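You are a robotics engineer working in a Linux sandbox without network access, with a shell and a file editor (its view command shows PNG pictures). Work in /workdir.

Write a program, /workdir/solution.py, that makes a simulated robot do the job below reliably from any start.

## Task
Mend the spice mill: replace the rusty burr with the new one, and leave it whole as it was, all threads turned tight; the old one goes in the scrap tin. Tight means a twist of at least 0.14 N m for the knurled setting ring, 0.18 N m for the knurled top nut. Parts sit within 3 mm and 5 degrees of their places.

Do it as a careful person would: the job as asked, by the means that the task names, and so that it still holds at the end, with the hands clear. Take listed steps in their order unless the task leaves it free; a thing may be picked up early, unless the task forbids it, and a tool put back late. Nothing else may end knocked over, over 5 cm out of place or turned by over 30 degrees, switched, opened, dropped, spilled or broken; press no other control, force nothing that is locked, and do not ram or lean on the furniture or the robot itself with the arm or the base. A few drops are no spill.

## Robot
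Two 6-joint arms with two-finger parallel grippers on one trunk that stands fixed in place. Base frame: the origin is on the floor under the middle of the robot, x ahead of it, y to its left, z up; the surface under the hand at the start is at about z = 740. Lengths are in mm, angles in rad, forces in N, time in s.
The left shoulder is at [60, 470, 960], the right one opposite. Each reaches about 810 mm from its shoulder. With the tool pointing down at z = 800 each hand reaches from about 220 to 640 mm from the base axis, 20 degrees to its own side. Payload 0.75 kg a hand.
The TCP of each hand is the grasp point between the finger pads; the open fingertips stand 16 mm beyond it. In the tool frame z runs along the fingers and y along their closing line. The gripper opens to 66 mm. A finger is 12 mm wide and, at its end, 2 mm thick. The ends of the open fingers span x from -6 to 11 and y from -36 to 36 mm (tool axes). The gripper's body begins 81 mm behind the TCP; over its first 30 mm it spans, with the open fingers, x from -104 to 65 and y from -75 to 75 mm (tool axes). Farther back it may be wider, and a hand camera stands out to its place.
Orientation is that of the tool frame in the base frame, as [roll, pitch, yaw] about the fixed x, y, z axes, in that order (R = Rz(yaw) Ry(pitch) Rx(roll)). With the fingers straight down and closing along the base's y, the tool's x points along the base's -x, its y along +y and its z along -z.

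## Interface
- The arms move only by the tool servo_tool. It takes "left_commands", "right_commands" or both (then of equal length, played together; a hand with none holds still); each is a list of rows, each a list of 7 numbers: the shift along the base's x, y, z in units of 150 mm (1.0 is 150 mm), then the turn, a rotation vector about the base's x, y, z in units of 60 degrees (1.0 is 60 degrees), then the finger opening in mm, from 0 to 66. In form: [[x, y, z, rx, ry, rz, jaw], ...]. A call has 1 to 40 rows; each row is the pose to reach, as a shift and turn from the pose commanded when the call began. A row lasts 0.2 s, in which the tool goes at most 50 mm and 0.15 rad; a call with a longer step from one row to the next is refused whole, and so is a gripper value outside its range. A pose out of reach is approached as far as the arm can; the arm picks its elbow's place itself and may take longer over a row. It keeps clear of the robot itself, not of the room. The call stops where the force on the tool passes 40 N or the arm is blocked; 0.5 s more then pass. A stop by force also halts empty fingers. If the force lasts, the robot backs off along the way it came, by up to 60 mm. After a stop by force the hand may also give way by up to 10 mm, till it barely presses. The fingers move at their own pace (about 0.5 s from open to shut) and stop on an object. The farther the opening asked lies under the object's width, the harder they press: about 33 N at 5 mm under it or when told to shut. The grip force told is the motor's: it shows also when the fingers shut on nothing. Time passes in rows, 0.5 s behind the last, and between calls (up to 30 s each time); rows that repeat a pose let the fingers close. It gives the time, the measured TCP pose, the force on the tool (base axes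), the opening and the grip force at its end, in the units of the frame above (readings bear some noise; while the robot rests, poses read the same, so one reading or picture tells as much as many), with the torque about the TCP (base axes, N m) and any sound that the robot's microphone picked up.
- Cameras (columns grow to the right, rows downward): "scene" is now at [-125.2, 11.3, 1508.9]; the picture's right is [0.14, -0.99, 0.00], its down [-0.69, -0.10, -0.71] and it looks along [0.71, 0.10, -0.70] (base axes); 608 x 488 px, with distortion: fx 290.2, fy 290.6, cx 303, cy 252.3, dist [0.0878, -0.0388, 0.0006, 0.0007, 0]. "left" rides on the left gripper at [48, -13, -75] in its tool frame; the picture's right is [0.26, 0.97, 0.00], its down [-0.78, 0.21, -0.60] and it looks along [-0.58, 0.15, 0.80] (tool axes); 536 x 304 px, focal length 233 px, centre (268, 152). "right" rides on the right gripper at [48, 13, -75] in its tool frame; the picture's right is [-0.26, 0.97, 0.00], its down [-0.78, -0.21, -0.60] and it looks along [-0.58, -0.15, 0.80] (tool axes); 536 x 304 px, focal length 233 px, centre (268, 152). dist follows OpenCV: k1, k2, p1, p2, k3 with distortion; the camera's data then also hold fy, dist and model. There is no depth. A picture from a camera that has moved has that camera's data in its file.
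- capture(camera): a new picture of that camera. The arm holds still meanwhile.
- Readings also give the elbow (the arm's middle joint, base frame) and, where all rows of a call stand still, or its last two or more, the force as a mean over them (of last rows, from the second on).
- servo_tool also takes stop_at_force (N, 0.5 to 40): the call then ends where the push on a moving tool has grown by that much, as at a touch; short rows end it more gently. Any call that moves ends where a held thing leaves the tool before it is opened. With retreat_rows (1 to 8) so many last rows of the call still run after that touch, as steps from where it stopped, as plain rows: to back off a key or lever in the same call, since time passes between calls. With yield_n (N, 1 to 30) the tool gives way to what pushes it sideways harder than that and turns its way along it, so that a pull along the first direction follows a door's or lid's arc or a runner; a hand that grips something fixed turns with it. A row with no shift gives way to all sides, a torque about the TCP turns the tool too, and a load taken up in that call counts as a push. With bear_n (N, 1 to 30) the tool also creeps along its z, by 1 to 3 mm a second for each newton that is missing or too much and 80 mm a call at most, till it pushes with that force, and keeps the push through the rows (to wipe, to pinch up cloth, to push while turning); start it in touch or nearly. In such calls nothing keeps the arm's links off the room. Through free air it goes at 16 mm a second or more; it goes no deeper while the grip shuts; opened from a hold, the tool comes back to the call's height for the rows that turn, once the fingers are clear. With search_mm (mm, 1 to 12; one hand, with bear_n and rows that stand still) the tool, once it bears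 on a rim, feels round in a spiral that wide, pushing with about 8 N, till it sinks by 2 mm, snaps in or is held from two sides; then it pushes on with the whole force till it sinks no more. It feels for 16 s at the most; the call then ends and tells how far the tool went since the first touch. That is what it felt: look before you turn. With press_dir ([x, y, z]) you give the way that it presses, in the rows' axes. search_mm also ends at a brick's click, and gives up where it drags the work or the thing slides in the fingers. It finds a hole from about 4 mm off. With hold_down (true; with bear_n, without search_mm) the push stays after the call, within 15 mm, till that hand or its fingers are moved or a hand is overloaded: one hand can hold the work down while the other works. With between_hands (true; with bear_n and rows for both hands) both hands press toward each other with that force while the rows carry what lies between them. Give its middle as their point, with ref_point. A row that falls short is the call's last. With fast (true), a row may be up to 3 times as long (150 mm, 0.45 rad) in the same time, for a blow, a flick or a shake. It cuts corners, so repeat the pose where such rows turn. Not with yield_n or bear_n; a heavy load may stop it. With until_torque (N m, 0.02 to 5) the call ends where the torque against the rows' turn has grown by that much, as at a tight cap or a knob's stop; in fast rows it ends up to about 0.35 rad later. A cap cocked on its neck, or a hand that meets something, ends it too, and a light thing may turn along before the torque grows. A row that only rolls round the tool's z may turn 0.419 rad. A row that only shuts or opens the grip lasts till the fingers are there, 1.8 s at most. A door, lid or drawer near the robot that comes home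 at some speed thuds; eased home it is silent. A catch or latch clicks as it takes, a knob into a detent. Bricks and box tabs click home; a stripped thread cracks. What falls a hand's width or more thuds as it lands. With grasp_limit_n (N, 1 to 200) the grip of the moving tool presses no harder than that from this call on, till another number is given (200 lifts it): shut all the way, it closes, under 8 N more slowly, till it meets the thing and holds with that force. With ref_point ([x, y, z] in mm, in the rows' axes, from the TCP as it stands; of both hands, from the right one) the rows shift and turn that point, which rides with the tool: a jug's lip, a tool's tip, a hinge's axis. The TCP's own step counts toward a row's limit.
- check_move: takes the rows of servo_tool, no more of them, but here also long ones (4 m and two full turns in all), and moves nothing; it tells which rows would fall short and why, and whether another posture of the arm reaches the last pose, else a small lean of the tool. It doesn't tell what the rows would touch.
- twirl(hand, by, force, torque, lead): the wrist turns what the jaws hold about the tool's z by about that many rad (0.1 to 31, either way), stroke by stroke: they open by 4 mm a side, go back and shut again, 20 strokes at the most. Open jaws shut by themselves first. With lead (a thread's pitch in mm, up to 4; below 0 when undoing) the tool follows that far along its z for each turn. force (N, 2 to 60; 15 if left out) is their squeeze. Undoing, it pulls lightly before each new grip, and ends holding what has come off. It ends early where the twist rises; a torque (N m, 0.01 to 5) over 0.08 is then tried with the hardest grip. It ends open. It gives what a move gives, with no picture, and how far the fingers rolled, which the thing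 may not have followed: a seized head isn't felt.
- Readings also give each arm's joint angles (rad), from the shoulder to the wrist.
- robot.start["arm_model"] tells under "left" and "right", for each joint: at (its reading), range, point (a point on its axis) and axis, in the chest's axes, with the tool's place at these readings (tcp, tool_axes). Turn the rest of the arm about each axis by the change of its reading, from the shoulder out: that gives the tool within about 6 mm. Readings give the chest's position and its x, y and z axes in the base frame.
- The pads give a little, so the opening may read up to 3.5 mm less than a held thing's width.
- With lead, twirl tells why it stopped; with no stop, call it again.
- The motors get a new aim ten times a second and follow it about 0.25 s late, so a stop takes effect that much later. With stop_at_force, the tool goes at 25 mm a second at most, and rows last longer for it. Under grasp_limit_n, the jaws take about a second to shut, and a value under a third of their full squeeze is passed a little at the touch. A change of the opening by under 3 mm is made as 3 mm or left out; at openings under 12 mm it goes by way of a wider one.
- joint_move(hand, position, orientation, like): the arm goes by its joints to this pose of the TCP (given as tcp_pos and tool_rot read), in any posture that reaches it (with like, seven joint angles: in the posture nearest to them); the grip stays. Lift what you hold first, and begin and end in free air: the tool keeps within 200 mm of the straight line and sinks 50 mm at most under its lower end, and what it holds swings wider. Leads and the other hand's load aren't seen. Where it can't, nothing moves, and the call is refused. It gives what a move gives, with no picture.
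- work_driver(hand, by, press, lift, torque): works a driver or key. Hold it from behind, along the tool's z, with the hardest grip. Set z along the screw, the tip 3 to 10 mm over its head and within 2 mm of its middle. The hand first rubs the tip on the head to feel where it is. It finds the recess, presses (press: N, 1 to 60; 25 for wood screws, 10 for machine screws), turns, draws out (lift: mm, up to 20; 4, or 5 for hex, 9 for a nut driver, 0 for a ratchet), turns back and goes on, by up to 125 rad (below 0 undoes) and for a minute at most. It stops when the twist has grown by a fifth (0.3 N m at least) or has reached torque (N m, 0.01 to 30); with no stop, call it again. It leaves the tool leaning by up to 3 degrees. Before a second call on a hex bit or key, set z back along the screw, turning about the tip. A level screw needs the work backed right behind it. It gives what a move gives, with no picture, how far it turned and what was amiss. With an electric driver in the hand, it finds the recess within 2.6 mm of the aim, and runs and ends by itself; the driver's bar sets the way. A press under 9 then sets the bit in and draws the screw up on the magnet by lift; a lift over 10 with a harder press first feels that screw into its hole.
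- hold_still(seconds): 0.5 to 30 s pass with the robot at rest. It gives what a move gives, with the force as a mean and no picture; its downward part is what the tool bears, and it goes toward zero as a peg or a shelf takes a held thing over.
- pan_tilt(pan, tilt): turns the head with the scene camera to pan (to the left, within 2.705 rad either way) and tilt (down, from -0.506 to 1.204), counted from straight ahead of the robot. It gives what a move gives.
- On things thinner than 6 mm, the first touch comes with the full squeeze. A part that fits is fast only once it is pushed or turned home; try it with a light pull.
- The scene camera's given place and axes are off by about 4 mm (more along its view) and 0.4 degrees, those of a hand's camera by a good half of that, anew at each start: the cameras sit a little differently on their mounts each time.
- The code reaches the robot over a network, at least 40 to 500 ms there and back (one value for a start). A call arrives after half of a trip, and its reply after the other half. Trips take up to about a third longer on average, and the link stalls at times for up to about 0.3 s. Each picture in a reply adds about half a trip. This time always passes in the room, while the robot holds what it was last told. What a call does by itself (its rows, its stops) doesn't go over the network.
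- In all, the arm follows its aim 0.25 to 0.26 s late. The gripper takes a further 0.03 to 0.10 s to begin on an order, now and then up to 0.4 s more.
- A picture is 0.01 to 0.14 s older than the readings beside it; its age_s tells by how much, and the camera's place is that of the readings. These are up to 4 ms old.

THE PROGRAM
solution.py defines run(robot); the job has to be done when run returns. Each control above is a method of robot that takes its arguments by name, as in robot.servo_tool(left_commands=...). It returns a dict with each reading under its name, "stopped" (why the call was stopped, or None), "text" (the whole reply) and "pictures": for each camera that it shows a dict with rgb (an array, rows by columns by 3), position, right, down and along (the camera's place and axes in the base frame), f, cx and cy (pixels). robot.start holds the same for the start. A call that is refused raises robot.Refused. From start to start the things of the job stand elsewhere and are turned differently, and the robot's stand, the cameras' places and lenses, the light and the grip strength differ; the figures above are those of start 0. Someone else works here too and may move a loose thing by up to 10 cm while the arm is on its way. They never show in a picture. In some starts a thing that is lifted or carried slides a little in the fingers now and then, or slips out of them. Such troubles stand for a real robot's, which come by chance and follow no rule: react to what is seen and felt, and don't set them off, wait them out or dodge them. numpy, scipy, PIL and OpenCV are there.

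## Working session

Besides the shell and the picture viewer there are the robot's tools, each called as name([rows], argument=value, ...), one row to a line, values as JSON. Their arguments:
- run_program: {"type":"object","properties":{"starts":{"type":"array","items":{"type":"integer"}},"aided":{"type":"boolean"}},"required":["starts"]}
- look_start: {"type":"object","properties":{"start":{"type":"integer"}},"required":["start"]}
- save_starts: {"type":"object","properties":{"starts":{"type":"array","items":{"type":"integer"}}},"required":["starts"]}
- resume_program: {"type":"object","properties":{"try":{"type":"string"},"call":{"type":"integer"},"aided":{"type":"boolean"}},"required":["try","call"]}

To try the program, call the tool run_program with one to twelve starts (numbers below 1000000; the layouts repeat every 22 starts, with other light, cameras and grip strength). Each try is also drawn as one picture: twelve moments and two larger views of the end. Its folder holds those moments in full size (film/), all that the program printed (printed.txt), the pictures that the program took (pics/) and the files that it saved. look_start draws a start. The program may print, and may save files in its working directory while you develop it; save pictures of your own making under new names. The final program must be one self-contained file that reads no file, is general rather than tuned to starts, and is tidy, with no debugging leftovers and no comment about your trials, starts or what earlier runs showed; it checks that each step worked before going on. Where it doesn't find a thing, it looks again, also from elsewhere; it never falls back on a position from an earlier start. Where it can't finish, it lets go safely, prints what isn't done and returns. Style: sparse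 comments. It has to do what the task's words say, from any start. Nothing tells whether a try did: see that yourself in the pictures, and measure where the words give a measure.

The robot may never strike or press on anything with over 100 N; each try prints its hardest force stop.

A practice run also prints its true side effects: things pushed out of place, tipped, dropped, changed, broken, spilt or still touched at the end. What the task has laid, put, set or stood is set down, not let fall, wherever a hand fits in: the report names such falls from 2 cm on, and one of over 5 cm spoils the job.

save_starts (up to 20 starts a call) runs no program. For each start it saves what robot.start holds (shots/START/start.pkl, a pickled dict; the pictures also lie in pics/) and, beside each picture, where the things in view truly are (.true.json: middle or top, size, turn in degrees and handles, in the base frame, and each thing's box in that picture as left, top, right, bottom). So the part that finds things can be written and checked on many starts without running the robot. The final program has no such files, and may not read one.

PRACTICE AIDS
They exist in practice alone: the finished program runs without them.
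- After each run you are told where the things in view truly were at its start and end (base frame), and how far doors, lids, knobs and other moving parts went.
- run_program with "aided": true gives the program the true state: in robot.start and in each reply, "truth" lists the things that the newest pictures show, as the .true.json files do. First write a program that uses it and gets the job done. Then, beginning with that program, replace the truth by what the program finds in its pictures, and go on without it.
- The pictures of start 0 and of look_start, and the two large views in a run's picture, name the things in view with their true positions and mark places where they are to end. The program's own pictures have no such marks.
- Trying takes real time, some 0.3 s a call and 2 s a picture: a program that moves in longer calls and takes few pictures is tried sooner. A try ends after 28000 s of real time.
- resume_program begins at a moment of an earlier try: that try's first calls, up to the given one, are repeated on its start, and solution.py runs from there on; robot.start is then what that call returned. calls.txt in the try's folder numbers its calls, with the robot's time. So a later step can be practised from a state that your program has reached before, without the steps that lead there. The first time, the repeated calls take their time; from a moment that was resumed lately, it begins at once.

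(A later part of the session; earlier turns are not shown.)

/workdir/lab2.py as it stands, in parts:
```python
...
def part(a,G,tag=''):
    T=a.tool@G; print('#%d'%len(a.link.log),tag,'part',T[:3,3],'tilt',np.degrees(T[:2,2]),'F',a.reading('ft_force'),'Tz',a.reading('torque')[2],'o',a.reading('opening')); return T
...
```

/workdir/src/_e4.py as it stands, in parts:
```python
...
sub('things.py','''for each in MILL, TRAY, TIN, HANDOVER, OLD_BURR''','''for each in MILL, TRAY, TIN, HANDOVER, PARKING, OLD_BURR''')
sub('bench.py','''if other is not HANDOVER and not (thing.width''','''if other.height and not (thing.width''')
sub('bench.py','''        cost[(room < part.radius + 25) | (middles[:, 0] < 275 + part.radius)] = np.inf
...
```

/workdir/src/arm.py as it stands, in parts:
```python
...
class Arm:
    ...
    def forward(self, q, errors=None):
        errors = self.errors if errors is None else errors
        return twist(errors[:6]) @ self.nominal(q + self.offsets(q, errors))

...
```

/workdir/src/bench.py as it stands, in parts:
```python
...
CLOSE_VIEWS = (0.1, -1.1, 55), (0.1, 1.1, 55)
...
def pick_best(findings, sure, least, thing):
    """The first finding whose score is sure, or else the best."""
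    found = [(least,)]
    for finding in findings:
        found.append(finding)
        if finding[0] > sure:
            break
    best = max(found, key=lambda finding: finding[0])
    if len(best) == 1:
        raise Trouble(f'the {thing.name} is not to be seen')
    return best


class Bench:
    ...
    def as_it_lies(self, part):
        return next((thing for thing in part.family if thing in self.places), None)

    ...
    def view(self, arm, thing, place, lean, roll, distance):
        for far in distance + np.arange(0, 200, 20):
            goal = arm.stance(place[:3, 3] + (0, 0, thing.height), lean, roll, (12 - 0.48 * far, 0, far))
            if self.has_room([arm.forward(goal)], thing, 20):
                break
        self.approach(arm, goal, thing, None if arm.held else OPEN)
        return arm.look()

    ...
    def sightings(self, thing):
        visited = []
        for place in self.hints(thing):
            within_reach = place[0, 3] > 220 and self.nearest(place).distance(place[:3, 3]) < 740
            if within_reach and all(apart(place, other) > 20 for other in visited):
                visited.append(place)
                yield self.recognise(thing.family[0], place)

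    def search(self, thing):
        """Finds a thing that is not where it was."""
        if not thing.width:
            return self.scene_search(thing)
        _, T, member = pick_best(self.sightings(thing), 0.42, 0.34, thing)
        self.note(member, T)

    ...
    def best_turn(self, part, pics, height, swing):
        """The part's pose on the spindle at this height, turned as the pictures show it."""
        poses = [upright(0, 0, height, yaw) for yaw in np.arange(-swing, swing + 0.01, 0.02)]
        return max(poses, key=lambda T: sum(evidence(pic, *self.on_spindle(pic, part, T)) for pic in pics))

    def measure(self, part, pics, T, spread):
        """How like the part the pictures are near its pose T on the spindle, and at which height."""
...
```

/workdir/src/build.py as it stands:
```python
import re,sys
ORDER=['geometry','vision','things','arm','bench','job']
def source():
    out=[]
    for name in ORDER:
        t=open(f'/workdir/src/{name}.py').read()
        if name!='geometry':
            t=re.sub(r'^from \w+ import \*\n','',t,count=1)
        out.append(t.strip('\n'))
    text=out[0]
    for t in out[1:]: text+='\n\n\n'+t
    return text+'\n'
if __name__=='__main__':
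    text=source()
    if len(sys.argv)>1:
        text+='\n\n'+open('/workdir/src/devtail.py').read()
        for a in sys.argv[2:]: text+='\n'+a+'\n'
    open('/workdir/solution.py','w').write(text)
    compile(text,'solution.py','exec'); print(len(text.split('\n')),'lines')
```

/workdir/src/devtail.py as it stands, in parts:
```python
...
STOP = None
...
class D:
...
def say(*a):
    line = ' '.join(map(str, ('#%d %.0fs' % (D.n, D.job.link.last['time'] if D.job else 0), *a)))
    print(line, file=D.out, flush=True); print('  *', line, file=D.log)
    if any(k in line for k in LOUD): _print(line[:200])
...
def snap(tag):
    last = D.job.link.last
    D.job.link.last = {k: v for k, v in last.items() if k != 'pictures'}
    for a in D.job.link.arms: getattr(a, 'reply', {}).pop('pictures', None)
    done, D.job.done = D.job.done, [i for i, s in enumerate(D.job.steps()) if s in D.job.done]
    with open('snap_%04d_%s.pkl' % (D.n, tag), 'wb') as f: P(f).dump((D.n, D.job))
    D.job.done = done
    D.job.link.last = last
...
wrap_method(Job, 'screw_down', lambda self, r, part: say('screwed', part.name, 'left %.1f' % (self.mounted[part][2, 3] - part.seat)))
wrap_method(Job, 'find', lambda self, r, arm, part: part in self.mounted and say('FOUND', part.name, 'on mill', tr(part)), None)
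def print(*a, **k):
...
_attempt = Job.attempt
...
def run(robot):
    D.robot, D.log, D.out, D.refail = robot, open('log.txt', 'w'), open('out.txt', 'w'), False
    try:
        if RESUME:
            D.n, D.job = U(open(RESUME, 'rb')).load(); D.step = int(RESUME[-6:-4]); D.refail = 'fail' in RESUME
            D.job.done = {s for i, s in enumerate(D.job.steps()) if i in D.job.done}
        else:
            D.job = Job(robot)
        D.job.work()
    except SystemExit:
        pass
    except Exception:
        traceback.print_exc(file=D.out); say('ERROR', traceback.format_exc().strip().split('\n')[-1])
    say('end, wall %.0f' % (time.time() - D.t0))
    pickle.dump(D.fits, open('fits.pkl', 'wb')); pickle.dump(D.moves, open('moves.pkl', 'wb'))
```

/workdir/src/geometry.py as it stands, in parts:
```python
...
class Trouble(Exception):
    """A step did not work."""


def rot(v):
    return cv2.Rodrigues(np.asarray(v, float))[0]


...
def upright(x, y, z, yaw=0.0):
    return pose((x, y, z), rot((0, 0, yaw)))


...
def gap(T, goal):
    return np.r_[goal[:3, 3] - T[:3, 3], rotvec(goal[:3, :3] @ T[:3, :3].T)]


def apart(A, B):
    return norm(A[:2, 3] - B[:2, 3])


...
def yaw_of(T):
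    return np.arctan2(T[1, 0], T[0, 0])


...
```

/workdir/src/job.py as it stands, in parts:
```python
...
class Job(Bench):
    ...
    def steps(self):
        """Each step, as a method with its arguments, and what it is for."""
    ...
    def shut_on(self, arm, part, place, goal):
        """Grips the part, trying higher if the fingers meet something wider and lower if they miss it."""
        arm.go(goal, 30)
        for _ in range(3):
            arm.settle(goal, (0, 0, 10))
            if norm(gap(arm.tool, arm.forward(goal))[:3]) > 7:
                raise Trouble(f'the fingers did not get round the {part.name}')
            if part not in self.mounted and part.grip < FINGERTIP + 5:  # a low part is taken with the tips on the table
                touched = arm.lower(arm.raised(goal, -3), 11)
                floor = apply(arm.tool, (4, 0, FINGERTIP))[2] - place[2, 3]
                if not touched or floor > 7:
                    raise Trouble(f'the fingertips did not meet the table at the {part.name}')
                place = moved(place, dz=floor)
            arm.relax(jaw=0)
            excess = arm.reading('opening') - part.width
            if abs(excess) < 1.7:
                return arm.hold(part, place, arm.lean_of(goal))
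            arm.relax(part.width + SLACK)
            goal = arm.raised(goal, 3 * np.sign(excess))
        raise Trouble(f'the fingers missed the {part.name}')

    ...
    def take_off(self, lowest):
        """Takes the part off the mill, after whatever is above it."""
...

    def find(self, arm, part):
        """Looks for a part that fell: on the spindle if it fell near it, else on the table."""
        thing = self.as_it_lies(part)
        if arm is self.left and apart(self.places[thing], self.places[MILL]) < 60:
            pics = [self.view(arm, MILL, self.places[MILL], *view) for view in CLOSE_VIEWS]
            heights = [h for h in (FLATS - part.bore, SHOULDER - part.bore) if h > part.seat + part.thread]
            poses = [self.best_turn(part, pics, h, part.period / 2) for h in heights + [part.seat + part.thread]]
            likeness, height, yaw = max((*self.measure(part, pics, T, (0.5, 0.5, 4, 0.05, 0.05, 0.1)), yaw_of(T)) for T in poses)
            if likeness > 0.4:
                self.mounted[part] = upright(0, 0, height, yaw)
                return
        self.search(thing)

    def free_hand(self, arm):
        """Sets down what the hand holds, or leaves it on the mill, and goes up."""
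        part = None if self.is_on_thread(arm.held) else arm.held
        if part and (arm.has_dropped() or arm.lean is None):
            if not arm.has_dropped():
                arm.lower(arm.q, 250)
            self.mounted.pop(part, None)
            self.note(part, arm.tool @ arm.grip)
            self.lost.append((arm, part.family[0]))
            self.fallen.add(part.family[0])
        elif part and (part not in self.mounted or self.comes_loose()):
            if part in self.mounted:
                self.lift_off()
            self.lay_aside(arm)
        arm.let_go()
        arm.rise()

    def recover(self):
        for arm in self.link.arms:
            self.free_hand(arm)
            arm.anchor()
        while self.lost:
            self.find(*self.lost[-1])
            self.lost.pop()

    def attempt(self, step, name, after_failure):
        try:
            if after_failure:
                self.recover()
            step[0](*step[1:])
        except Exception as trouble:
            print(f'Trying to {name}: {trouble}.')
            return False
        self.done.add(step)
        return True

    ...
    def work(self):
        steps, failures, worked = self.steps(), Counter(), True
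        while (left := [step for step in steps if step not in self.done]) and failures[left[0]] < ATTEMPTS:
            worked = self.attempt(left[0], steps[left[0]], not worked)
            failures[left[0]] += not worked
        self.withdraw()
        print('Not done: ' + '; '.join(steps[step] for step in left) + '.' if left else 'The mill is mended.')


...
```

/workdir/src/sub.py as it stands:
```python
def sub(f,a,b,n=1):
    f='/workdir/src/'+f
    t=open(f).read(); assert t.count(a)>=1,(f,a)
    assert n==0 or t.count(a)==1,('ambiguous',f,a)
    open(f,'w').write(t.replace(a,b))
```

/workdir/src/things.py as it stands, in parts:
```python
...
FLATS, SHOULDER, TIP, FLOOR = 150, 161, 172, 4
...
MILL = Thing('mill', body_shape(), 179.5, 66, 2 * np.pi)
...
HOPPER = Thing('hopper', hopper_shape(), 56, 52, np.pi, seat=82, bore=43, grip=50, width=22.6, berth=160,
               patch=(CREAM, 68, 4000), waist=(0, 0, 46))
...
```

```bash
cd /workdir/src; cat > _e5.py <<'E'
from sub import sub
sub('geometry.py','''    """A step did not work."""
''','''    """A step did not work."""


class Unseen(Trouble):
    """A thing was not found."""
''')
sub('bench.py','''        raise Trouble(f'the {thing.name} is not to be seen')''','''        raise Unseen(f'the {thing.name} is not to be seen')''')
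sub('bench.py','''pick_best(self.sightings(thing), 0.42, 0.34, thing)''','''pick_best(self.sightings(thing), 0.42, 0.41 if thing.pitch else 0.34, thing)''')
s=open('job.py').read()
a=s.index('    def find(self, arm, part):'); b=s.index('    def free_hand(')
s=s[:a]+'''    def find_on_spindle(self, part):
        pics = [self.view(self.left, MILL, self.places[MILL], *view) for view in CLOSE_VIEWS]
        heights = [h for h in (FLATS - part.bore, SHOULDER - part.bore) if h > part.seat + part.thread]
        poses = [self.best_turn(part, pics, h, part.period / 2) for h in heights + [part.seat + part.thread]]
        alike, height, yaw = max((*self.measure(part, pics, T, (0.5, 0.5, 4, 0.05, 0.05, 0.1)), yaw_of(T)) for T in poses)
        if alike > 0.4:
            self.mounted[part] = upright(0, 0, height, yaw)
        return alike > 0.4

    def find(self, part):
        """Looks for a part that fell: on the spindle, on the table, and in the hopper, out of which it drops if that is lifted."""
        thing = self.as_it_lies(part)
        distance = apart(self.places[thing], self.places[MILL])
        if distance < 60 and self.find_on_spindle(part):
            return
        with suppress(Unseen):
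            return self.search(thing)
        if distance < 130 and part.seat > HOPPER.seat and self.mounted:
            self.done.discard((self.align_hopper,))
            self.take_off(next(iter(self.mounted)))
            with suppress(Unseen):
                self.search(thing)

'''+s[b:]
open('job.py','w').write(s)
sub('job.py','''            self.lost.append((arm, part.family[0]))''','''            self.lost.append(part.family[0])''')
sub('job.py','''            self.find(*self.lost[-1])''','''            self.find(self.lost[-1])''')
sub('job.py','''    def attempt(self, step, name, after_failure):
        try:
            if after_failure:
                self.recover()
''','''    def attempt(self, step, name):
        try:
''')
sub('job.py','''self.attempt(left[0], steps[left[0]], not worked)''','''self.attempt(left[0] if worked else (self.recover,), steps[left[0]])''')
sub('job.py','''            if norm(gap(arm.tool, arm.forward(goal))[:3]) > 7:
''','''            if norm(gap(arm.tool, arm.forward(goal))[:3]) > (14 if part is HOPPER else 7):
''')
sub('devtail.py','''def attempt(self, step, name, after_failure):
    D.step = i = list(self.steps()).index(step)
    if STOP is not None and i >= STOP: raise SystemExit
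    if D.refail: after_failure, D.refail = True, False
    if not after_failure: snap('step%02d' % i)
    say('== step', i, name, 'wall %.0f' % (time.time() - D.t0))
    return _attempt(self, step, name, after_failure)''','''def attempt(self, step, name):
    if D.refail: step, D.refail = (self.recover,), False
    if step in self.steps():
        D.step = i = list(self.steps()).index(step)
        if STOP is not None and i >= STOP: raise SystemExit
        snap('step%02d' % i)
        say('== step', i, name, 'wall %.0f' % (time.time() - D.t0))
    return _attempt(self, step, name)''')
sub('devtail.py','''lambda self, r, arm, part: part in self.mounted and''','''lambda self, r, part: part in self.mounted and''')
sub('devtail.py','''            D.job.done = {s for''','''            D.job.lost = [e[1] if isinstance(e, tuple) else e for e in D.job.lost]
            D.job.done = {s for''')
E
python _e5.py; cd ..; ls runs/051_start70/*fail* | head -2; python src/build.py dev STOP=14 "RESUME='/workdir/runs/051_start70/snap_0248_fail05.pkl'"
```

```text
runs/051_start70/snap_0248_fail05.pkl
runs/051_start70/snap_0305_fail05.pkl
1965 lines
```

resume_program(try="051_start70", call=248, aided=true)

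```text
start 70: the program ran to its end; ended at 1014 s after 385 calls; force stops 0; side effects: none; picture: runs/052_start70/film.png
truly, at the start (base frame, mm): spice mill body middle [499.0, 115.0, 826.0], turned -138.0 degrees; new burr middle [493.0, -155.0, 761.0], turned -62.0 degrees; mill hopper middle [500.0, 115.0, 850.0], turned -138.0 degrees; mill crank middle [529.0, 142.0, 907.0], turned -138.0 degrees; knurled setting ring middle [500.0, 115.0, 884.0], turned -138.0 degrees; knurled top nut middle [500.0, 115.0, 910.0], turned -138.0 degrees; rusty burr middle [500.0, 115.0, 827.0], turned -138.0 degrees; scrap tin top [705.0, -235.0, 744.0], turned -90.0 degrees; spare part tray middle [493.0, -155.0, 746.0], turned -62.0 degrees
truly, at the end (base frame, mm): spice mill body middle [498.0, 115.0, 826.0], turned -139.0 degrees; new burr middle [498.0, 115.0, 827.0], turned -17.0 degrees; mill hopper middle [499.0, 114.0, 850.0], turned -140.0 degrees; mill crank middle [454.0, 388.0, 756.0], turned -111.0 degrees; knurled setting ring middle [499.0, 115.0, 884.0], turned -23.0 degrees; knurled top nut middle [306.0, -9.0, 749.0], turned 56.0 degrees; rusty burr middle [708.0, -235.0, 761.0], turned 144.0 degrees; scrap tin top [705.0, -235.0, 744.0], turned -90.0 degrees; small yellow t-shirt middle [659.0, 437.0, 767.0], its own corners (two of the hem, then the upper outer ends) [[663.0, 371.0, 742.0], [662.0, 427.0, 741.0], [751.0, 473.0, 741.0], [580.0, 383.0, 745.0]], the middle of its top edge [667.0, 535.0, 742.0], 22% lying open; spare part tray middle [494.0, -154.0, 746.0], turned -62.0 degrees; spice mill leaflet middle [854.0, 62.0, 873.0], turned -89.0 degrees
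#558 894s FOUND search setting ring [382.3 241.5 740.0] yaw 0.0 tilt 0.0 TRUE#558 [375.0, 241.0] foot 740.0 yaw -19.0 tilt 0
#558 894s PRINT Trying to fit the setting ring: the hand cannot get at the setting ring.
```

```bash
cd /workdir/src; grep -E "recognise|spot|grip|heard|== step|PRINT" ../runs/052_start70/out.txt | sed -E 's/shift \[.*now//; s/ tilt 0.0//g' | cut -c1-150 | head -50; grep -n -B4 -A3 "shut miss" ../runs/052_start70/log.txt | head -12 | cut -c1-140
```

```text
#269 453s recognise 0.33 setting ring hint [503. 120.] [466.9 83.7 740.0] yaw 172.2 TRUE#269 [483.0, 126.0] foot 825.0 yaw 66.0 tilt 83
#287 480s recognise 0.23 setting ring* hint [755. 420.] [731.5 385.5 740.0] yaw 122.5 TRUE#287 [483.0, 126.0] foot 825.0 yaw 66.0 tilt 83
#293 489s recognise 0.19 setting ring* hint [779. 450.] [746.5 433.5 740.0] yaw 66.8 TRUE#293 [483.0, 126.0] foot 825.0 yaw 66.0 tilt 83
#321 532s spot hopper [370.0 245.0 740.0] yaw -134.5
#324 538s grip hopper  [367.5 245.1 761.2] yaw -134.9 tilt 0.3 TRUE#324 [360.0, 246.0] foot 761.0 yaw -135.0 tilt 0
#352 576s spot rusty burr [355.0 90.0 740.0] yaw -52.2
#355 583s grip rusty burr  [352.8 88.5 764.1] yaw -150.8 tilt 0.6 TRUE#355 [346.0, 87.0] foot 762.0 yaw -166.0 tilt 1
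#372 608s recognise 0.33 setting ring hint [503. 120.] [466.9 83.7 740.0] yaw 172.2 TRUE#372 [344.0, 252.0] foot 745.0 yaw 61.0 tilt 84
#390 635s recognise 0.13 setting ring* hint [797. 477.] [760.9 442.5 740.0] yaw -114.9 TRUE#390 [344.0, 252.0] foot 745.0 yaw 61.0 tilt 84
#396 643s recognise 0.24 setting ring* hint [737. 402.] [747.7 426.9 740.0] yaw 44.6 TRUE#396 [344.0, 252.0] foot 745.0 yaw 61.0 tilt 84
#400 651s == step 5 take off the setting ring wall 970
#400 651s == step 6 take off the hopper wall 970
#400 651s == step 7 take off the rusty burr wall 970
#400 651s == step 8 put the rusty burr in the scrap tin wall 970
#418 681s spot rusty burr [716.7 -243.2 744.0] yaw -91.7
#421 687s grip rusty burr  [716.5 -245.5 762.7] yaw 166.9 tilt 0.4 TRUE#421 [708.0, -235.0] foot 760.0 yaw 145.0 tilt 0
#429 695s == step 9 fetch the new burr wall 1018
#444 716s spot new burr [355.0 90.0 740.0] yaw -52.2
#447 721s grip new burr  [352.6 88.1 757.1] yaw 53.9 tilt 1.5 TRUE#447 [339.0, 90.0] foot 756.0 yaw -35.0 tilt 0
#463 745s == step 10 fit the new burr wall 1066
#476 761s grip new burr  [507.6 120.7 938.9] yaw 68.2 tilt 1.4 TRUE#476 [500.0, 119.0] foot 940.0 yaw -18.0 tilt 0
#500 804s == step 11 fit the hopper wall 1143
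#520 831s grip hopper  [503.7 118.0 896.2] yaw -141.3 tilt 0.8 TRUE#520 [495.0, 118.0] foot 897.0 yaw -142.0 tilt 1
#539 860s == step 12 set the hopper straight wall 1213
#548 877s == step 13 fit the setting ring wall 1230
#558 894s recognise 0.66 setting ring hint [386. 240.] [382.3 241.5 740.0] yaw 0.0 TRUE#558 [375.0, 241.0] foot 740.0 yaw -19.0 tilt 0
#558 894s PRINT Trying to fit the setting ring: the hand cannot get at the setting ring.
#563 900s == step 13 fit the setting ring wall 1251
#578 919s grip setting ring  [505.8 114.4 941.3] yaw -2.7 tilt 3.0 TRUE#578 [497.0, 113.0] foot 942.0 yaw -21.0 tilt 3
81-315 525.7 servo l 3  p [509.4 116.4 882. ] j6 1.43 F [-8.2  6.  14.2] Tz -0.01 o 42.6
82-316 526.9 servo l 3  p [509.3 115.6 882. ] j6 1.43 F [-10.6   7.2  16.2] Tz 0.02 o 43.2
83-317 528.1 servo l 3  p [509.2 115.1 882. ] j6 1.43 F [-11.7   7.   17.8] Tz -0.01 o 43.2
84-318 529.2 servo l 2  p [508.8 115.3 882.8] j6 1.43 F [ 2.6 -2.   0. ] Tz -0.03 o 23.4
85:    shut miss [  0.64   1.78 -10.8 ]
86-319 531.0 servo l 6  p [507.  116.8 937.4] j6 1.44 F [-4.7  3.9 -4.2] Tz -0.02 o 23.4
87-320 532.3 servo l 3  p [507.4 116.3 988.6] j6 1.44 F [-0.3 -0.1 -4.4] Tz -0.03 o 23.4
88-321 532.3 captu l 0 {'camera': 'scene'} p [507.4 116.3 988.6] j6 1.44 F [-0.3 -0.1 -4.4] Tz -0.03 o 23.4
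--
126-346 568.8 servo l 3  p [505.6 116.5 849.9] j6 0.01 F [-1.5  0.6  0. ] Tz -0.02 o 38.0
127-347 570.0 servo l 3  p [505.7 116.4 850.2] j6 0.01 F [-2.2  2.5  0.1] Tz 0.01 o 38.0
128-348 571.2 servo l 3  p [506.8 115.5 847.9] j6 0.01 F [-3.1  2.2  0.1] Tz -0.02 o 38.0
```

```bash
cd /workdir/src; ls; wc -l geometry.py vision.py things.py arm.py bench.py job.py; cat build.py
```

```text
_a1.py
_c1.py
_c2.py
_c3.py
_c4.py
_c5.py
_ds.py
_e.py
_e1.py
_e2.py
_e3.py
_e4.py
_e5.py
_end.py
_lab.py
_m1.py
_m2.py
_m3.py
_m4.py
_mv.py
_n1.py
_n2.py
_n3.py
_p.py
_q1.py
_q10.py
_q2.py
_q3.py
_q4.py
_q5.py
_q6.py
_q7.py
_q8.py
_q9.py
_r.py
_sag.py
_slips.py
_smoke.py
_t1.py
_t10.py
_t2.py
_t3.py
_t4.py
_t5.py
_t6.py
_t7.py
_t8.py
_t9.py
_v.py
_v2.py
_w1.py
_w2.py
_w3.py
_w4.py
_w5.py
_w6.py
_y1.py
_y2.py
_y3.py
_y4.py
_y5.py
_y6.py
_y7.py
_z1.py
arm.py
bench.py
build.py
devkit.py
devtail.py
exp1.py
exp2.py
geometry.py
job.py
lab1.py
lab2.py
lg.sh
p041.py
replay.py
sub.py
test_scene.py
things.py
vf.py
vision.py
vp.py
  102 geometry.py
  315 vision.py
  126 things.py
  365 arm.py
  333 bench.py
  572 job.py
 1813 total
import re,sys
ORDER=['geometry','vision','things','arm','bench','job']
def source():
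    out=[]
    for name in ORDER:
        t=open(f'/workdir/src/{name}.py').read()
        if name!='geometry':
            t=re.sub(r'^from \w+ import \*\n','',t,count=1)
        out.append(t.strip('\n'))
    text=out[0]
    for t in out[1:]: text+='\n\n\n'+t
    return text+'\n'
if __name__=='__main__':
    text=source()
    if len(sys.argv)>1:
        text+='\n\n'+open('/workdir/src/devtail.py').read()
        for a in sys.argv[2:]: text+='\n'+a+'\n'
    open('/workdir/solution.py','w').write(text)
    compile(text,'solution.py','exec'); print(len(text.split('\n')),'lines')
```

```bash
cd /workdir/src; cat job.py
```

```text
from bench import *

STROKE, TIGHT, ATTEMPTS = 2.7, 0.27, 8
PINCH, BACK_OFF = np.array([4, 0, 11]), pose((0, 0, -55))


class Job(Bench):
    def __init__(self, robot):
        super().__init__(robot)
        self.done, self.fallen, self.lost, self.tried, self.doubts = set(), set(), [], [], Counter()

    def steps(self):
        """Each step, as a method with its arguments, and what it is for."""
        return {(self.overview,): 'find the mill and the tin',
                (self.find_spare,): 'find the new burr',
                (self.measure_mill,): 'measure the mill',
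                **{(self.take_off, part): f'take off the {part.name}' for part in (*ON_TOP[::-1], OLD_BURR)},
                (self.scrap,): 'put the rusty burr in the scrap tin',
                (self.fetch,): 'fetch the new burr',
                **{(self.put_on, part): f'fit the {part.name}' for part in (NEW_BURR, HOPPER)},
                (self.align_hopper,): 'set the hopper straight',
                **{(self.put_on, part): f'fit the {part.name}' for part in ON_TOP[1:]},
                (self.align_crank,): 'set the crank straight'}

    def overview(self):
        for arm in self.link.arms:
            arm.anchor()
        self.scene_search(MILL)
        self.scene_search(TIN)

    def find_spare(self):
        arm = self.right
        arm.forget()
        self.places.pop(self.as_it_lies(NEW_BURR), None)
        self.scene_search(TRAY)
        self.locate(arm, TRAY, ROUND_VIEWS, swing=0.15)
        self.note(NEW_BURR, self.places[TRAY])
        self.locate(arm, NEW_BURR, CLOSE_VIEWS)
        self.touch(arm, self.places[NEW_BURR][:3, 3], OPEN)

    def measure_mill(self):
        arm = self.left
        arm.forget()
        self.locate(arm, MILL, ROUND_VIEWS, swing=1.1)
        for room, part, arms in (HANDOVER, OLD_BURR, self.link.arms), (PARKING, HOPPER, [arm]):
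            self.places.pop(room, None)
            for spot in self.free_spots(part, arms)[:1]:
                self.places[room] = spot
        self.touch(arm, self.on_mill(MILL.height)[:3, 3], 0)
        self.locate(arm, MILL, CLOSE_VIEWS, drift=3)
        self.read_lettering()

    def touch(self, arm, point, jaw):
        """Touches a surface of known height with the fingertips, to learn how far they are from the camera."""
        tip = np.array([4, 0, FINGERTIP])
        above = arm.stance(point + (0, 0, 14), 0, 0, tip)
        arm.travel(above, point[2] + 50, jaw)
        arm.settle(above, tip, across=1.5, along=4)
        if not arm.lower(arm.raised(above, -12), 18) or abs(apply(arm.tool, tip)[2] - point[2]) > 11:
            raise Trouble('the fingertips did not touch where they should')
        arm.learn_height(tip, point[2])
        arm.go(arm.raised(above, 35), 80, OPEN)

    # Gripping and letting go

    def rolls_for(self, arm, part, *places):
        """The wrist's rolls for gripping a part at the first place and holding it at the others, best first."""
        if not part.period:
            return [STROKE, 1.4, 0, -1.4, -STROKE] if part.pitch else [0, 0.5, -0.5, 1, -1, 1.4, -1.4]
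        rolls = [[wrap(yaw_of(T) + flip - arm.bearing(T[:3, 3])) for T in places] for flip in (0, np.pi)]
        return [first for first, *_ in sorted(rolls, key=lambda some: np.abs(some).max())]

    def lean_for(self, arm, part):
        """The hand leans when it takes a part as it will where the part is to go."""
        if arm is self.left:
            return part.lean
        return arm.lean_of(arm.stance(self.places[TIN][:3, 3] + (0, 0, 40), FAR_LEAN)) if part is OLD_BURR else FAR_LEAN

    def gripping(self, arm, part, place, roll):
        pads = (1 if part.pitch else 2.5, 0, 10)
        return arm.stance(apply(place, (0, 0, part.grip - 10)), self.lean_for(arm, part), roll, pads, part.lean > 0)

    def holding(self, arm, place, roll=None):
        """The stance that holds the part upright at the place, turned like it unless it is round or a roll is given."""
        mouth, held = (0, 0, arm.held.bore), arm.tool @ arm.grip
        if roll is None:
            turn = yaw_of(place) - arm.bearing(place[:3, 3]) - yaw_of(held) + arm.bearing(held[:3, 3])
            roll = wrap(arm.roll_of(arm.tool) + turn) if arm.held.period else arm.spin
        return arm.stance(apply(place, mouth), arm.lean, roll, apply(arm.grip, mouth), arm.held.lean > 0)

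    def shut_on(self, arm, part, place, goal):
        """Grips the part, trying higher if the fingers meet something wider and lower if they miss it."""
        arm.go(goal, 30)
        for _ in range(3):
            arm.settle(goal, (0, 0, 10))
            if norm(gap(arm.tool, arm.forward(goal))[:3]) > (14 if part is HOPPER else 7):
                raise Trouble(f'the fingers did not get round the {part.name}')
            if part not in self.mounted and part.grip < FINGERTIP + 5:  # a low part is taken with the tips on the table
                touched = arm.lower(arm.raised(goal, -3), 11)
                floor = apply(arm.tool, (4, 0, FINGERTIP))[2] - place[2, 3]
                if not touched or floor > 7:
                    raise Trouble(f'the fingertips did not meet the table at the {part.name}')
                place = moved(place, dz=floor)
            arm.relax(jaw=0)
            excess = arm.reading('opening') - part.width
            if abs(excess) < 1.7:
                return arm.hold(part, place, arm.lean_of(goal))
            arm.relax(part.width + SLACK)
            goal = arm.raised(goal, 3 * np.sign(excess))
        raise Trouble(f'the fingers missed the {part.name}')

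    def handy(self, arm, part, place):
        """The roll with which the arm can take the part if it stands there, or None."""
        for roll in () if place is None else self.rolls_for(arm, part, place, self.places[MILL]):
            with suppress(Trouble):
                goal = self.gripping(arm, part, place, roll)
                if arm.lean_of(goal) < 2 * self.lean_for(arm, part) + 0.03 and self.has_room([arm.forward(goal)], part):
                    return roll

    def handy_first(self, spots, arm, part):
        return sorted(spots, key=lambda spot: self.handy(arm, part, spot) is None)

    def pick(self, arm, part):
        for _ in range(5):
            if (roll := self.handy(arm, part, self.places.get(part))) is None:
                self.shift(self.as_it_lies(part), arm)
                continue
            self.locate(arm, part, ((0.1, roll, 200), (0.1, roll, 45)), drift=8, swing=0.08)
            if (roll := self.handy(arm, part, self.places[part])) is not None:
                goal = self.gripping(arm, part, self.places[part], roll)
                self.approach(arm, arm.raised(goal, 6), part, part.width + SLACK)
                self.shut_on(arm, part, self.places[part], goal)
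                return arm.rise()
        raise Trouble(f'the {part.name} lies badly')

    def can_set_down(self, arm, place, roll, margin):
        with suppress(Trouble):
            goal = self.holding(arm, place, roll)
            return abs(arm.lean_of(goal) - arm.lean) < 0.21 and self.has_room([arm.forward(goal)], margin=margin)

    def set_down(self, arm, place, roll):
        part, arm.spin = arm.held, roll
        arm.travel(self.holding(arm, moved(place, dz=22)))
        self.check_grip(arm, arm.look())
        if not arm.lower(self.holding(arm, moved(place, dz=-2)), 16) or abs(self.height(arm) + TABLE - place[2, 3]) > 10:
            raise Trouble(f'the {part.name} did not come to rest where it should')
        self.note(part, arm.tool @ arm.grip)
        arm.let_go()
        self.locate(arm, part, ((arm.lean, arm.roll_of(arm.tool), 45),), drift=3, swing=0.05)

    def lay_aside(self, arm):
        part, T = arm.held, arm.tool @ arm.grip
        self.places.pop({HOPPER: PARKING, OLD_BURR: HANDOVER}.get(part), None)
        if part in (OLD_BURR, NEW_BURR):
            spots = self.handy_first(self.free_spots(part, self.link.arms), self.right if part is OLD_BURR else self.left, part)
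        else:
            spots = self.free_spots(part, [arm], yaw_of(T) - arm.bearing(T[:3, 3]))
        rolls = [arm.spin] if part.period else [arm.spin] + self.rolls_for(arm, part)
        for margin, spot, roll in product((20, 13, 5), spots, rolls):
            if self.can_set_down(arm, spot, roll, margin):
                return self.set_down(arm, spot, roll)
        for room in HANDOVER, PARKING:
            self.places.pop(room, None)
        raise Trouble(f'there is no room for the {part.name}')

    # Parts that lie badly

    def can_pinch(self, arm, thing, tool):
        way = [tool] + [moved(tool @ BACK_OFF, dz=dz) for dz in (0, 50, 100, 150)]
        tips = apply(tool, [(4, side * (thing.width + SLACK) / 2, FINGERTIP) for side in (-1, 1)])
        return tips[:, 2].min() > TABLE and self.has_room(way, thing) and all(arm.reach(T) is not None for T in way[:2])

    def takes(self, arm, thing, rough):
        """For each angle, the best pose of the tool for pinching the part's waist, or roughly its middle, after its cost."""
        (x, y, z), at = ((0, 0, thing.height / 2), HERE) if rough else (thing.waist, thing.at)
        for angle in np.arange(-3.15, 3.1, 0.15):
            options = []
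            for spin in np.arange(48) * np.pi / 24:
                tool = self.places[thing] @ at @ upright(x, 0, z, spin) @ pose((0, y, 0), rot((0, angle, 0)) @ DOWN) @ pose(-PINCH)
                repeats = sum(norm(gap(tool, tried) * (1, 1, 1, 60, 60, 60)) < 20 for tried in self.tried)
                across = 0.5 * abs(np.sin(spin)) * bool(thing.period and not thing.tipped)
                if tool[2, 2] < -0.55:
                    options.append((np.arccos(-tool[2, 2]) + 3 * abs(tool[2, 1]) + across + 2 * repeats, tool))
            yield from islice((option for option in by_cost(options) if self.can_pinch(arm, thing, option[1])), 1)

    def plans(self, arm, thing, taker, takes):
        """Ways to put the part down, best first: nearly upright, or else in the open with its top toward the arm."""
        part, lie, plans = thing.family[0], self.places[thing] @ thing.at, []
        self.link.call('pan_tilt', pan=0.05, tilt=0.85)
        roomy = self.free_spots(replace(part, middle=0), [arm], room_wanted=120)[:10:2]
        handy = self.handy_first(self.free_spots(replace(part, middle=0), [arm, taker]), taker, part)[:3]
        for (cost, take), yaw, pitch in product(takes, np.arange(8) * np.pi / 4, np.linspace(-0.9, 0.9, 13)):
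            put = pose(R=rot((0, 0, yaw)) @ rot((0, pitch, 0)) @ DOWN)
            T = put @ inv(take) @ lie
            X = apply(T, part.shape.corners)
            foot = np.r_[(X.min(0) + X.max(0))[:2] / 2, X[:, 2].min()]
            for member in part.family:
                miss = abs(tilt_of(T) - member.tipped)
                if miss < (0.15 if member.tipped else part.steady):
                    for rank, spot in enumerate(roomy if member.tipped else handy + roomy):
                        away = T[:3, 2] @ unit((spot[:3, 3] - arm.points[0]) * (1, 1, 0)) * bool(member.tipped)
                        plans.append((cost + abs(pitch) + 5 * member.tipped + 4 * miss + away + rank / 10, take,
                                      moved(put, *spot[:3, 3] - foot)))
        return ((take, put) for _, take, put in by_cost(plans) if self.can_pinch(arm, thing, put))

    def shift(self, thing, taker):
        """Moves a part to where the taker can get at it, and turns it toward upright."""
        arms = sorted(self.link.arms, key=lambda arm: arm.distance(self.places[thing][:3, 3]) + 120 * (arm is not taker))
        self.rest(*arms)
        for rough, arm in product([False, True] if 2 * thing.radius < OPEN else [False], arms):
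            takes = list(self.takes(arm, thing, rough))
            if takes and (plan := next(self.plans(arm, thing, taker, takes), None)):
                self.carry(arm, thing, *plan, OPEN if rough else thing.width + SLACK + 4)
                return self.search(thing)
        self.search(thing)
        raise Trouble(f'the hand cannot get at the {thing.name}')

    def carry(self, arm, thing, take, put, jaw):
        self.tried.append(take)
        back = inv(self.places[thing])
        arm.travel(arm.reach(take @ BACK_OFF), jaw=jaw)
        self.glance(arm, thing, arm.look(), drift=5, swing=0.06)
        take = self.places[thing] @ back @ take
        goal = arm.inverse(take, arm.q)
        if not arm.meets(arm.inverse(take @ pose((0, 0, -8)), arm.q), 40):
            arm.go(goal, 30)
            arm.settle(goal, PINCH)
            arm.relax(jaw=0)
            if arm.reading('opening') > 1:
                arm.hold(thing, self.places[thing], None)
            else:
                arm.relax(jaw)
        arm.go(arm.inverse(take @ BACK_OFF, arm.q), 80)
        if arm.held:
            goal = arm.raised(arm.reach(put), 14)
            arm.travel(goal)
            arm.lower(goal, 35)
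            self.note(thing, arm.tool @ arm.grip)
            arm.let_go()
            arm.go(arm.inverse(arm.tool @ BACK_OFF, arm.q), 80)

    # Taking the mill apart

    def on_mill(self, height):
        return moved(self.places[MILL], dz=height)

    def height(self, arm):
        return (arm.tool @ arm.grip)[2, 3] - TABLE

    def place_of(self, part):
        return self.places[MILL] @ self.mounted[part]

    def close_in(self, part, roll):
        """From just above the part, sees whether the mill has slid, and grips."""
        arm = self.left
        self.glance(arm, MILL, arm.look())
        self.shut_on(arm, part, self.place_of(part), self.gripping(arm, part, self.place_of(part), roll))

    def grasp_on_mill(self, part, roll=None):
        arm = self.left
        roll = self.rolls_for(arm, part, self.place_of(part))[0] if roll is None else roll
        arm.travel(arm.raised(self.gripping(arm, part, self.place_of(part), roll), 12), jaw=part.width + SLACK)
        self.close_in(part, roll)

    def regrip(self, part, roll):
        arm = self.left
        arm.let_go()
        arm.go(arm.raised(arm.q, 12), 60)
        arm.roll(roll)
        self.close_in(part, roll)

    def wound(self, part, angle):
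        """Records that the part was turned on its thread by this angle; tells whether it is at the top."""
        top = part.seat + part.thread
        height = np.clip(self.mounted[part][2, 3] + part.pitch * angle / 2 / np.pi, part.seat, top)
        self.mounted[part] = upright(0, 0, height)
        return height == top

    def is_on_thread(self, part):
        return part in self.mounted and part.pitch and self.mounted[part][2, 3] < part.seat + part.thread

    def comes_loose(self):
        """Pulls lightly at the held part, and lets up if it stays."""
        arm = self.left
        z = arm.tool[2, 3]
        for pull in 7, 11, 15, 19:
            arm.go(arm.raised(arm.q, z + pull - arm.tool[2, 3]), 20)
            if arm.tool[2, 3] > z + 4:
                return True
            if arm.reading('ft_force')[2] < -9:
                break
        arm.relax()
        return False

    def unscrew(self, part):
        self.grasp_on_mill(part, -STROKE)
        for _ in range(16):
            self.left.roll(STROKE)
            if self.wound(part, 2 * STROKE) and self.comes_loose():
                return
            self.regrip(part, -STROKE)
        raise Trouble(f'the {part.name} does not come loose')

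    def lift_off(self):
        arm = self.left
        arm.go(self.holding(arm, self.on_mill(TIP - arm.held.bore + 10), arm.spin), 70)
        del self.mounted[arm.held]
        arm.rise()

    def take_off(self, lowest):
        """Takes the part off the mill, after whatever is above it."""
        for part in [part for part in reversed(self.mounted) if part.seat >= lowest.seat]:
            self.done.discard((self.put_on, part))
            self.inspect()
            if part.pitch:
                self.unscrew(part)
            else:
                self.grasp_on_mill(part)
            self.lift_off()
            self.lay_aside(self.left)

    # The burrs

    def is_scrapped(self):
        return self.lies_in(self.places[self.as_it_lies(OLD_BURR)], TIN, 10)

    def scrap(self):
        arm = self.right
        self.scene_search(TIN)
        self.locate(arm, TIN, ((FAR_LEAN, 0, 190), (FAR_LEAN, 0, 90)), drift=10, swing=0.15)
        if OLD_BURR in self.fallen or not self.is_scrapped():
            self.fallen.discard(OLD_BURR)
            self.pick(arm, OLD_BURR)
            self.set_down(arm, moved(self.places[TIN], dz=FLOOR), 0)
            self.locate(arm, TIN, ((FAR_LEAN, 0, 90),), drift=4, swing=0.05)
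        if not self.is_scrapped():
            raise Trouble('the rusty burr is not in the tin')

    def fetch(self):
        place = self.places.get(NEW_BURR)
        if self.handy(self.left, NEW_BURR, place) is None or self.lies_in(place, TRAY):
            self.locate(self.right, TRAY, ((0.25, 0, 170),), drift=6, swing=0.05)
            self.pick(self.right, NEW_BURR)
            self.lay_aside(self.right)
        self.inspect()

    # Putting the mill together

    def over_spindle(self, height):
        part = self.left.held
        return self.holding(self.left, self.on_mill(height), None if part.period else self.rolls_for(self.left, part)[0])

    def line_up(self, part):
        """Brings the held part's bore just over the spindle's tip."""
        arm, entry = self.left, TIP - part.bore
        arm.travel(self.over_spindle(entry + 30))
        pic = arm.look()
        if not self.check_grip(arm, pic):
            raise Trouble(f'the {part.name} has slid in the fingers')
        if not self.glance(arm, MILL, pic, drift=2, swing=0.004):
            self.locate(arm, MILL, CLOSE_VIEWS, drift=3)
            arm.travel(self.over_spindle(entry + 30))
        arm.go(self.over_spindle(entry + 6), 60)
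        arm.settle(self.over_spindle(entry + 6), apply(arm.grip, (0, 0, part.bore)), across=0.8, along=2.5)

    def feel(self):
        """Lets the arm feel for the hole; tells whether the part sank."""
        arm, before = self.left, self.height(self.left)
        arm.send([arm.aim] * 3, bear_n=6, search_mm=4, press_dir=[0, 0, -1])
        return self.height(arm) < before - 1.5

    def slide_down(self, part):
        """Lowers the part past the spindle's steps, till it is pressed lightly on its seat or its thread."""
        arm, rest = self.left, part.seat + part.thread
        self.mounted[part] = upright(0, 0, rest)
        past = [step - part.bore - 7 for step in (TIP, SHOULDER, *range(FLATS, 0, -14)) if step - part.bore - 7 > rest]
        for height in past + [rest - 3, rest - 6, rest - 9, rest - 9]:
            if height < self.height(arm) and arm.meets(self.over_spindle(height), 20 if height > 100 else 40):
                if self.height(arm) < rest + 2:
                    return
                if not self.feel():
                    break
        if abs(self.height(arm) - rest) > 4.5:
            raise Trouble(f'the {part.name} does not go down the spindle')
        arm.press()

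    def catch_thread(self, part):
        arm = self.left
        for _ in range(2):
            arm.roll(-STROKE, 0.3)
            if not self.comes_loose():
                return self.wound(part, -2 * STROKE)
            arm.roll(STROKE)
            arm.lower(self.over_spindle(part.seat + part.thread), 8)
            self.feel()
            arm.press()
        raise Trouble(f'the {part.name} does not catch its thread')

    def tighten(self, friction):
        """Turns on in small steps, bearing down so that the mill does not spin; gives the twist that was reached."""
        arm, twists = self.left, np.zeros(1)
        arm.press()
        while len(twists) < 12 and twists[-2:].mean() < TIGHT and sum(twists > 0.11) < 5:
            arm.roll(arm.aim[5] - 0.11)
            twists = np.r_[twists, arm.reading('torque')[2] - friction]
        return np.sort(twists)[-2:].mean()

    def screw_down(self, part):
        arm, free, stopped, reached, margin = self.left, [], False, 0, 0.04
        for _ in range(24):
            if arm.q[5] < -1.5 or reached > 0.11:
                self.regrip(part, STROKE)
            before = arm.q[5]
            if stopped:
                reached = self.tighten(np.clip(np.mean(free or [0.07]), 0.04, 0.1))
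                stopped = reached > 0.11
            elif arm.roll(-STROKE, 0.3, until_torque=0.1):
                free.append(float(arm.reading('torque')[2]))
            else:
                stopped = True
            self.wound(part, arm.q[5] - before)
            if reached > part.torque + margin:
                if self.mounted[part][2, 3] > part.seat + 2.5:
                    raise Trouble(f'the {part.name} jams on its thread')
                self.mounted[part] = upright(0, 0, part.seat)
                return
            if reached > 0.11:
                margin /= 2
        raise Trouble(f'the {part.name} does not get tight')

    def redo(self, step, fault):
        """Has a step done again, though not over and over."""
        self.doubts[step] += 1
        if self.doubts[step] < 4:
            self.done.discard(step)
            raise Trouble(fault)
        print(f'Left as it is: {fault}.')

    def put_on(self, part):
        arm = self.left
        self.take_off(part)
        self.pick(arm, part)
        self.line_up(part)
        self.slide_down(part)
        if part.pitch:
            self.catch_thread(part)
            self.screw_down(part)
        arm.let_go()
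        pics = self.inspect()
        if part in (HOPPER, RING, NUT):
            likeness, _ = self.measure(part, pics, self.mounted[part], (0.5, 0.5, 1.5, 0.02, 0.02, 0.05))
            if likeness < 0.3:
                self.redo((self.put_on, part), f'the {part.name} does not seem to be seated')
        if part is RING and abs(yaw_of(self.mounted[HOPPER])) > 0.07:
            self.redo((self.align_hopper,), 'the hopper seems to be turned')

    def align_hopper(self):
        arm = self.left
        self.take_off(RING)
        for _ in range(4):
            self.inspect()
            if abs(yaw_of(self.mounted[HOPPER])) < 0.04:
                return
            self.grasp_on_mill(HOPPER)
            arm.go(arm.q - np.r_[[0] * 5, yaw_of(inv(self.places[MILL]) @ arm.tool @ arm.grip)])
            arm.let_go()

    def align_crank(self):
        """The nut drags the crank round by its play: eases the nut, sets the crank right and tightens the nut again."""
        arm, aim = self.left, 0.0
        for tolerance, gain in (0.04, 0), (0.045, 0.4), (0.055, 0.4), (0.06, None):
            self.inspect()
            turn = yaw_of(self.mounted[CRANK])
            if self.clamped and abs(turn) < tolerance:
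                return
            if gain is None:
                return self.redo((self.align_crank,), 'the crank seems to be askew')
            aim = np.clip(aim - gain * turn, -0.07, 0.07)
            self.grasp_on_mill(NUT, -STROKE)
            self.wound(NUT, 1.4)
            arm.roll(1.4 - STROKE)
            arm.let_go()
            knob = self.on_mill(CRANK.seat) @ upright(0, 0, 0, aim) @ pose((-80, 0, 24))
            goal = arm.stance(knob[:3, 3], 0, self.rolls_for(arm, CRANK, knob)[0], (2.5, 0, 10))
            arm.travel(goal, jaw=56)
            arm.settle(goal, (0, 0, 10))
            arm.relax(jaw=0)
            arm.relax(jaw=56)
            self.grasp_on_mill(NUT, STROKE)
            self.screw_down(NUT)
            arm.let_go()

    # When a step fails

    def find_on_spindle(self, part):
        pics = [self.view(self.left, MILL, self.places[MILL], *view) for view in CLOSE_VIEWS]
        heights = [h for h in (FLATS - part.bore, SHOULDER - part.bore) if h > part.seat + part.thread]
        poses = [self.best_turn(part, pics, h, part.period / 2) for h in heights + [part.seat + part.thread]]
        alike, height, yaw = max((*self.measure(part, pics, T, (0.5, 0.5, 4, 0.05, 0.05, 0.1)), yaw_of(T)) for T in poses)
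        if alike > 0.4:
            self.mounted[part] = upright(0, 0, height, yaw)
        return alike > 0.4

    def find(self, part):
        """Looks for a part that fell: on the spindle, on the table, and in the hopper, out of which it drops if that is lifted."""
        thing = self.as_it_lies(part)
        distance = apart(self.places[thing], self.places[MILL])
        if distance < 60 and self.find_on_spindle(part):
            return
        with suppress(Unseen):
            return self.search(thing)
        if distance < 130 and part.seat > HOPPER.seat and self.mounted:
            self.done.discard((self.align_hopper,))
            self.take_off(next(iter(self.mounted)))
            with suppress(Unseen):
                self.search(thing)

    def free_hand(self, arm):
        """Sets down what the hand holds, or leaves it on the mill, and goes up."""
        part = None if self.is_on_thread(arm.held) else arm.held
        if part and (arm.has_dropped() or arm.lean is None):
            if not arm.has_dropped():
                arm.lower(arm.q, 250)
            self.mounted.pop(part, None)
            self.note(part, arm.tool @ arm.grip)
            self.lost.append(part.family[0])
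            self.fallen.add(part.family[0])
        elif part and (part not in self.mounted or self.comes_loose()):
            if part in self.mounted:
                self.lift_off()
            self.lay_aside(arm)
        arm.let_go()
        arm.rise()

    def recover(self):
        for arm in self.link.arms:
            self.free_hand(arm)
            arm.anchor()
        while self.lost:
            self.find(self.lost[-1])
            self.lost.pop()

    def attempt(self, step, name):
        try:
            step[0](*step[1:])
        except Exception as trouble:
            print(f'Trying to {name}: {trouble}.')
            return False
        self.done.add(step)
        return True

    def withdraw(self):
        for arm in self.link.arms:
            with suppress(Exception):
                self.free_hand(arm)
            with suppress(Exception):
                if arm.held and not arm.has_dropped():
                    arm.lower(arm.q, 250)
                arm.let_go()
                self.rest(arm)

    def work(self):
        steps, failures, worked = self.steps(), Counter(), True
        while (left := [step for step in steps if step not in self.done]) and failures[left[0]] < ATTEMPTS:
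            worked = self.attempt(left[0] if worked else (self.recover,), steps[left[0]])
            failures[left[0]] += not worked
        self.withdraw()
        print('Not done: ' + '; '.join(steps[step] for step in left) + '.' if left else 'The mill is mended.')


def run(robot):
    Job(robot).work()
```

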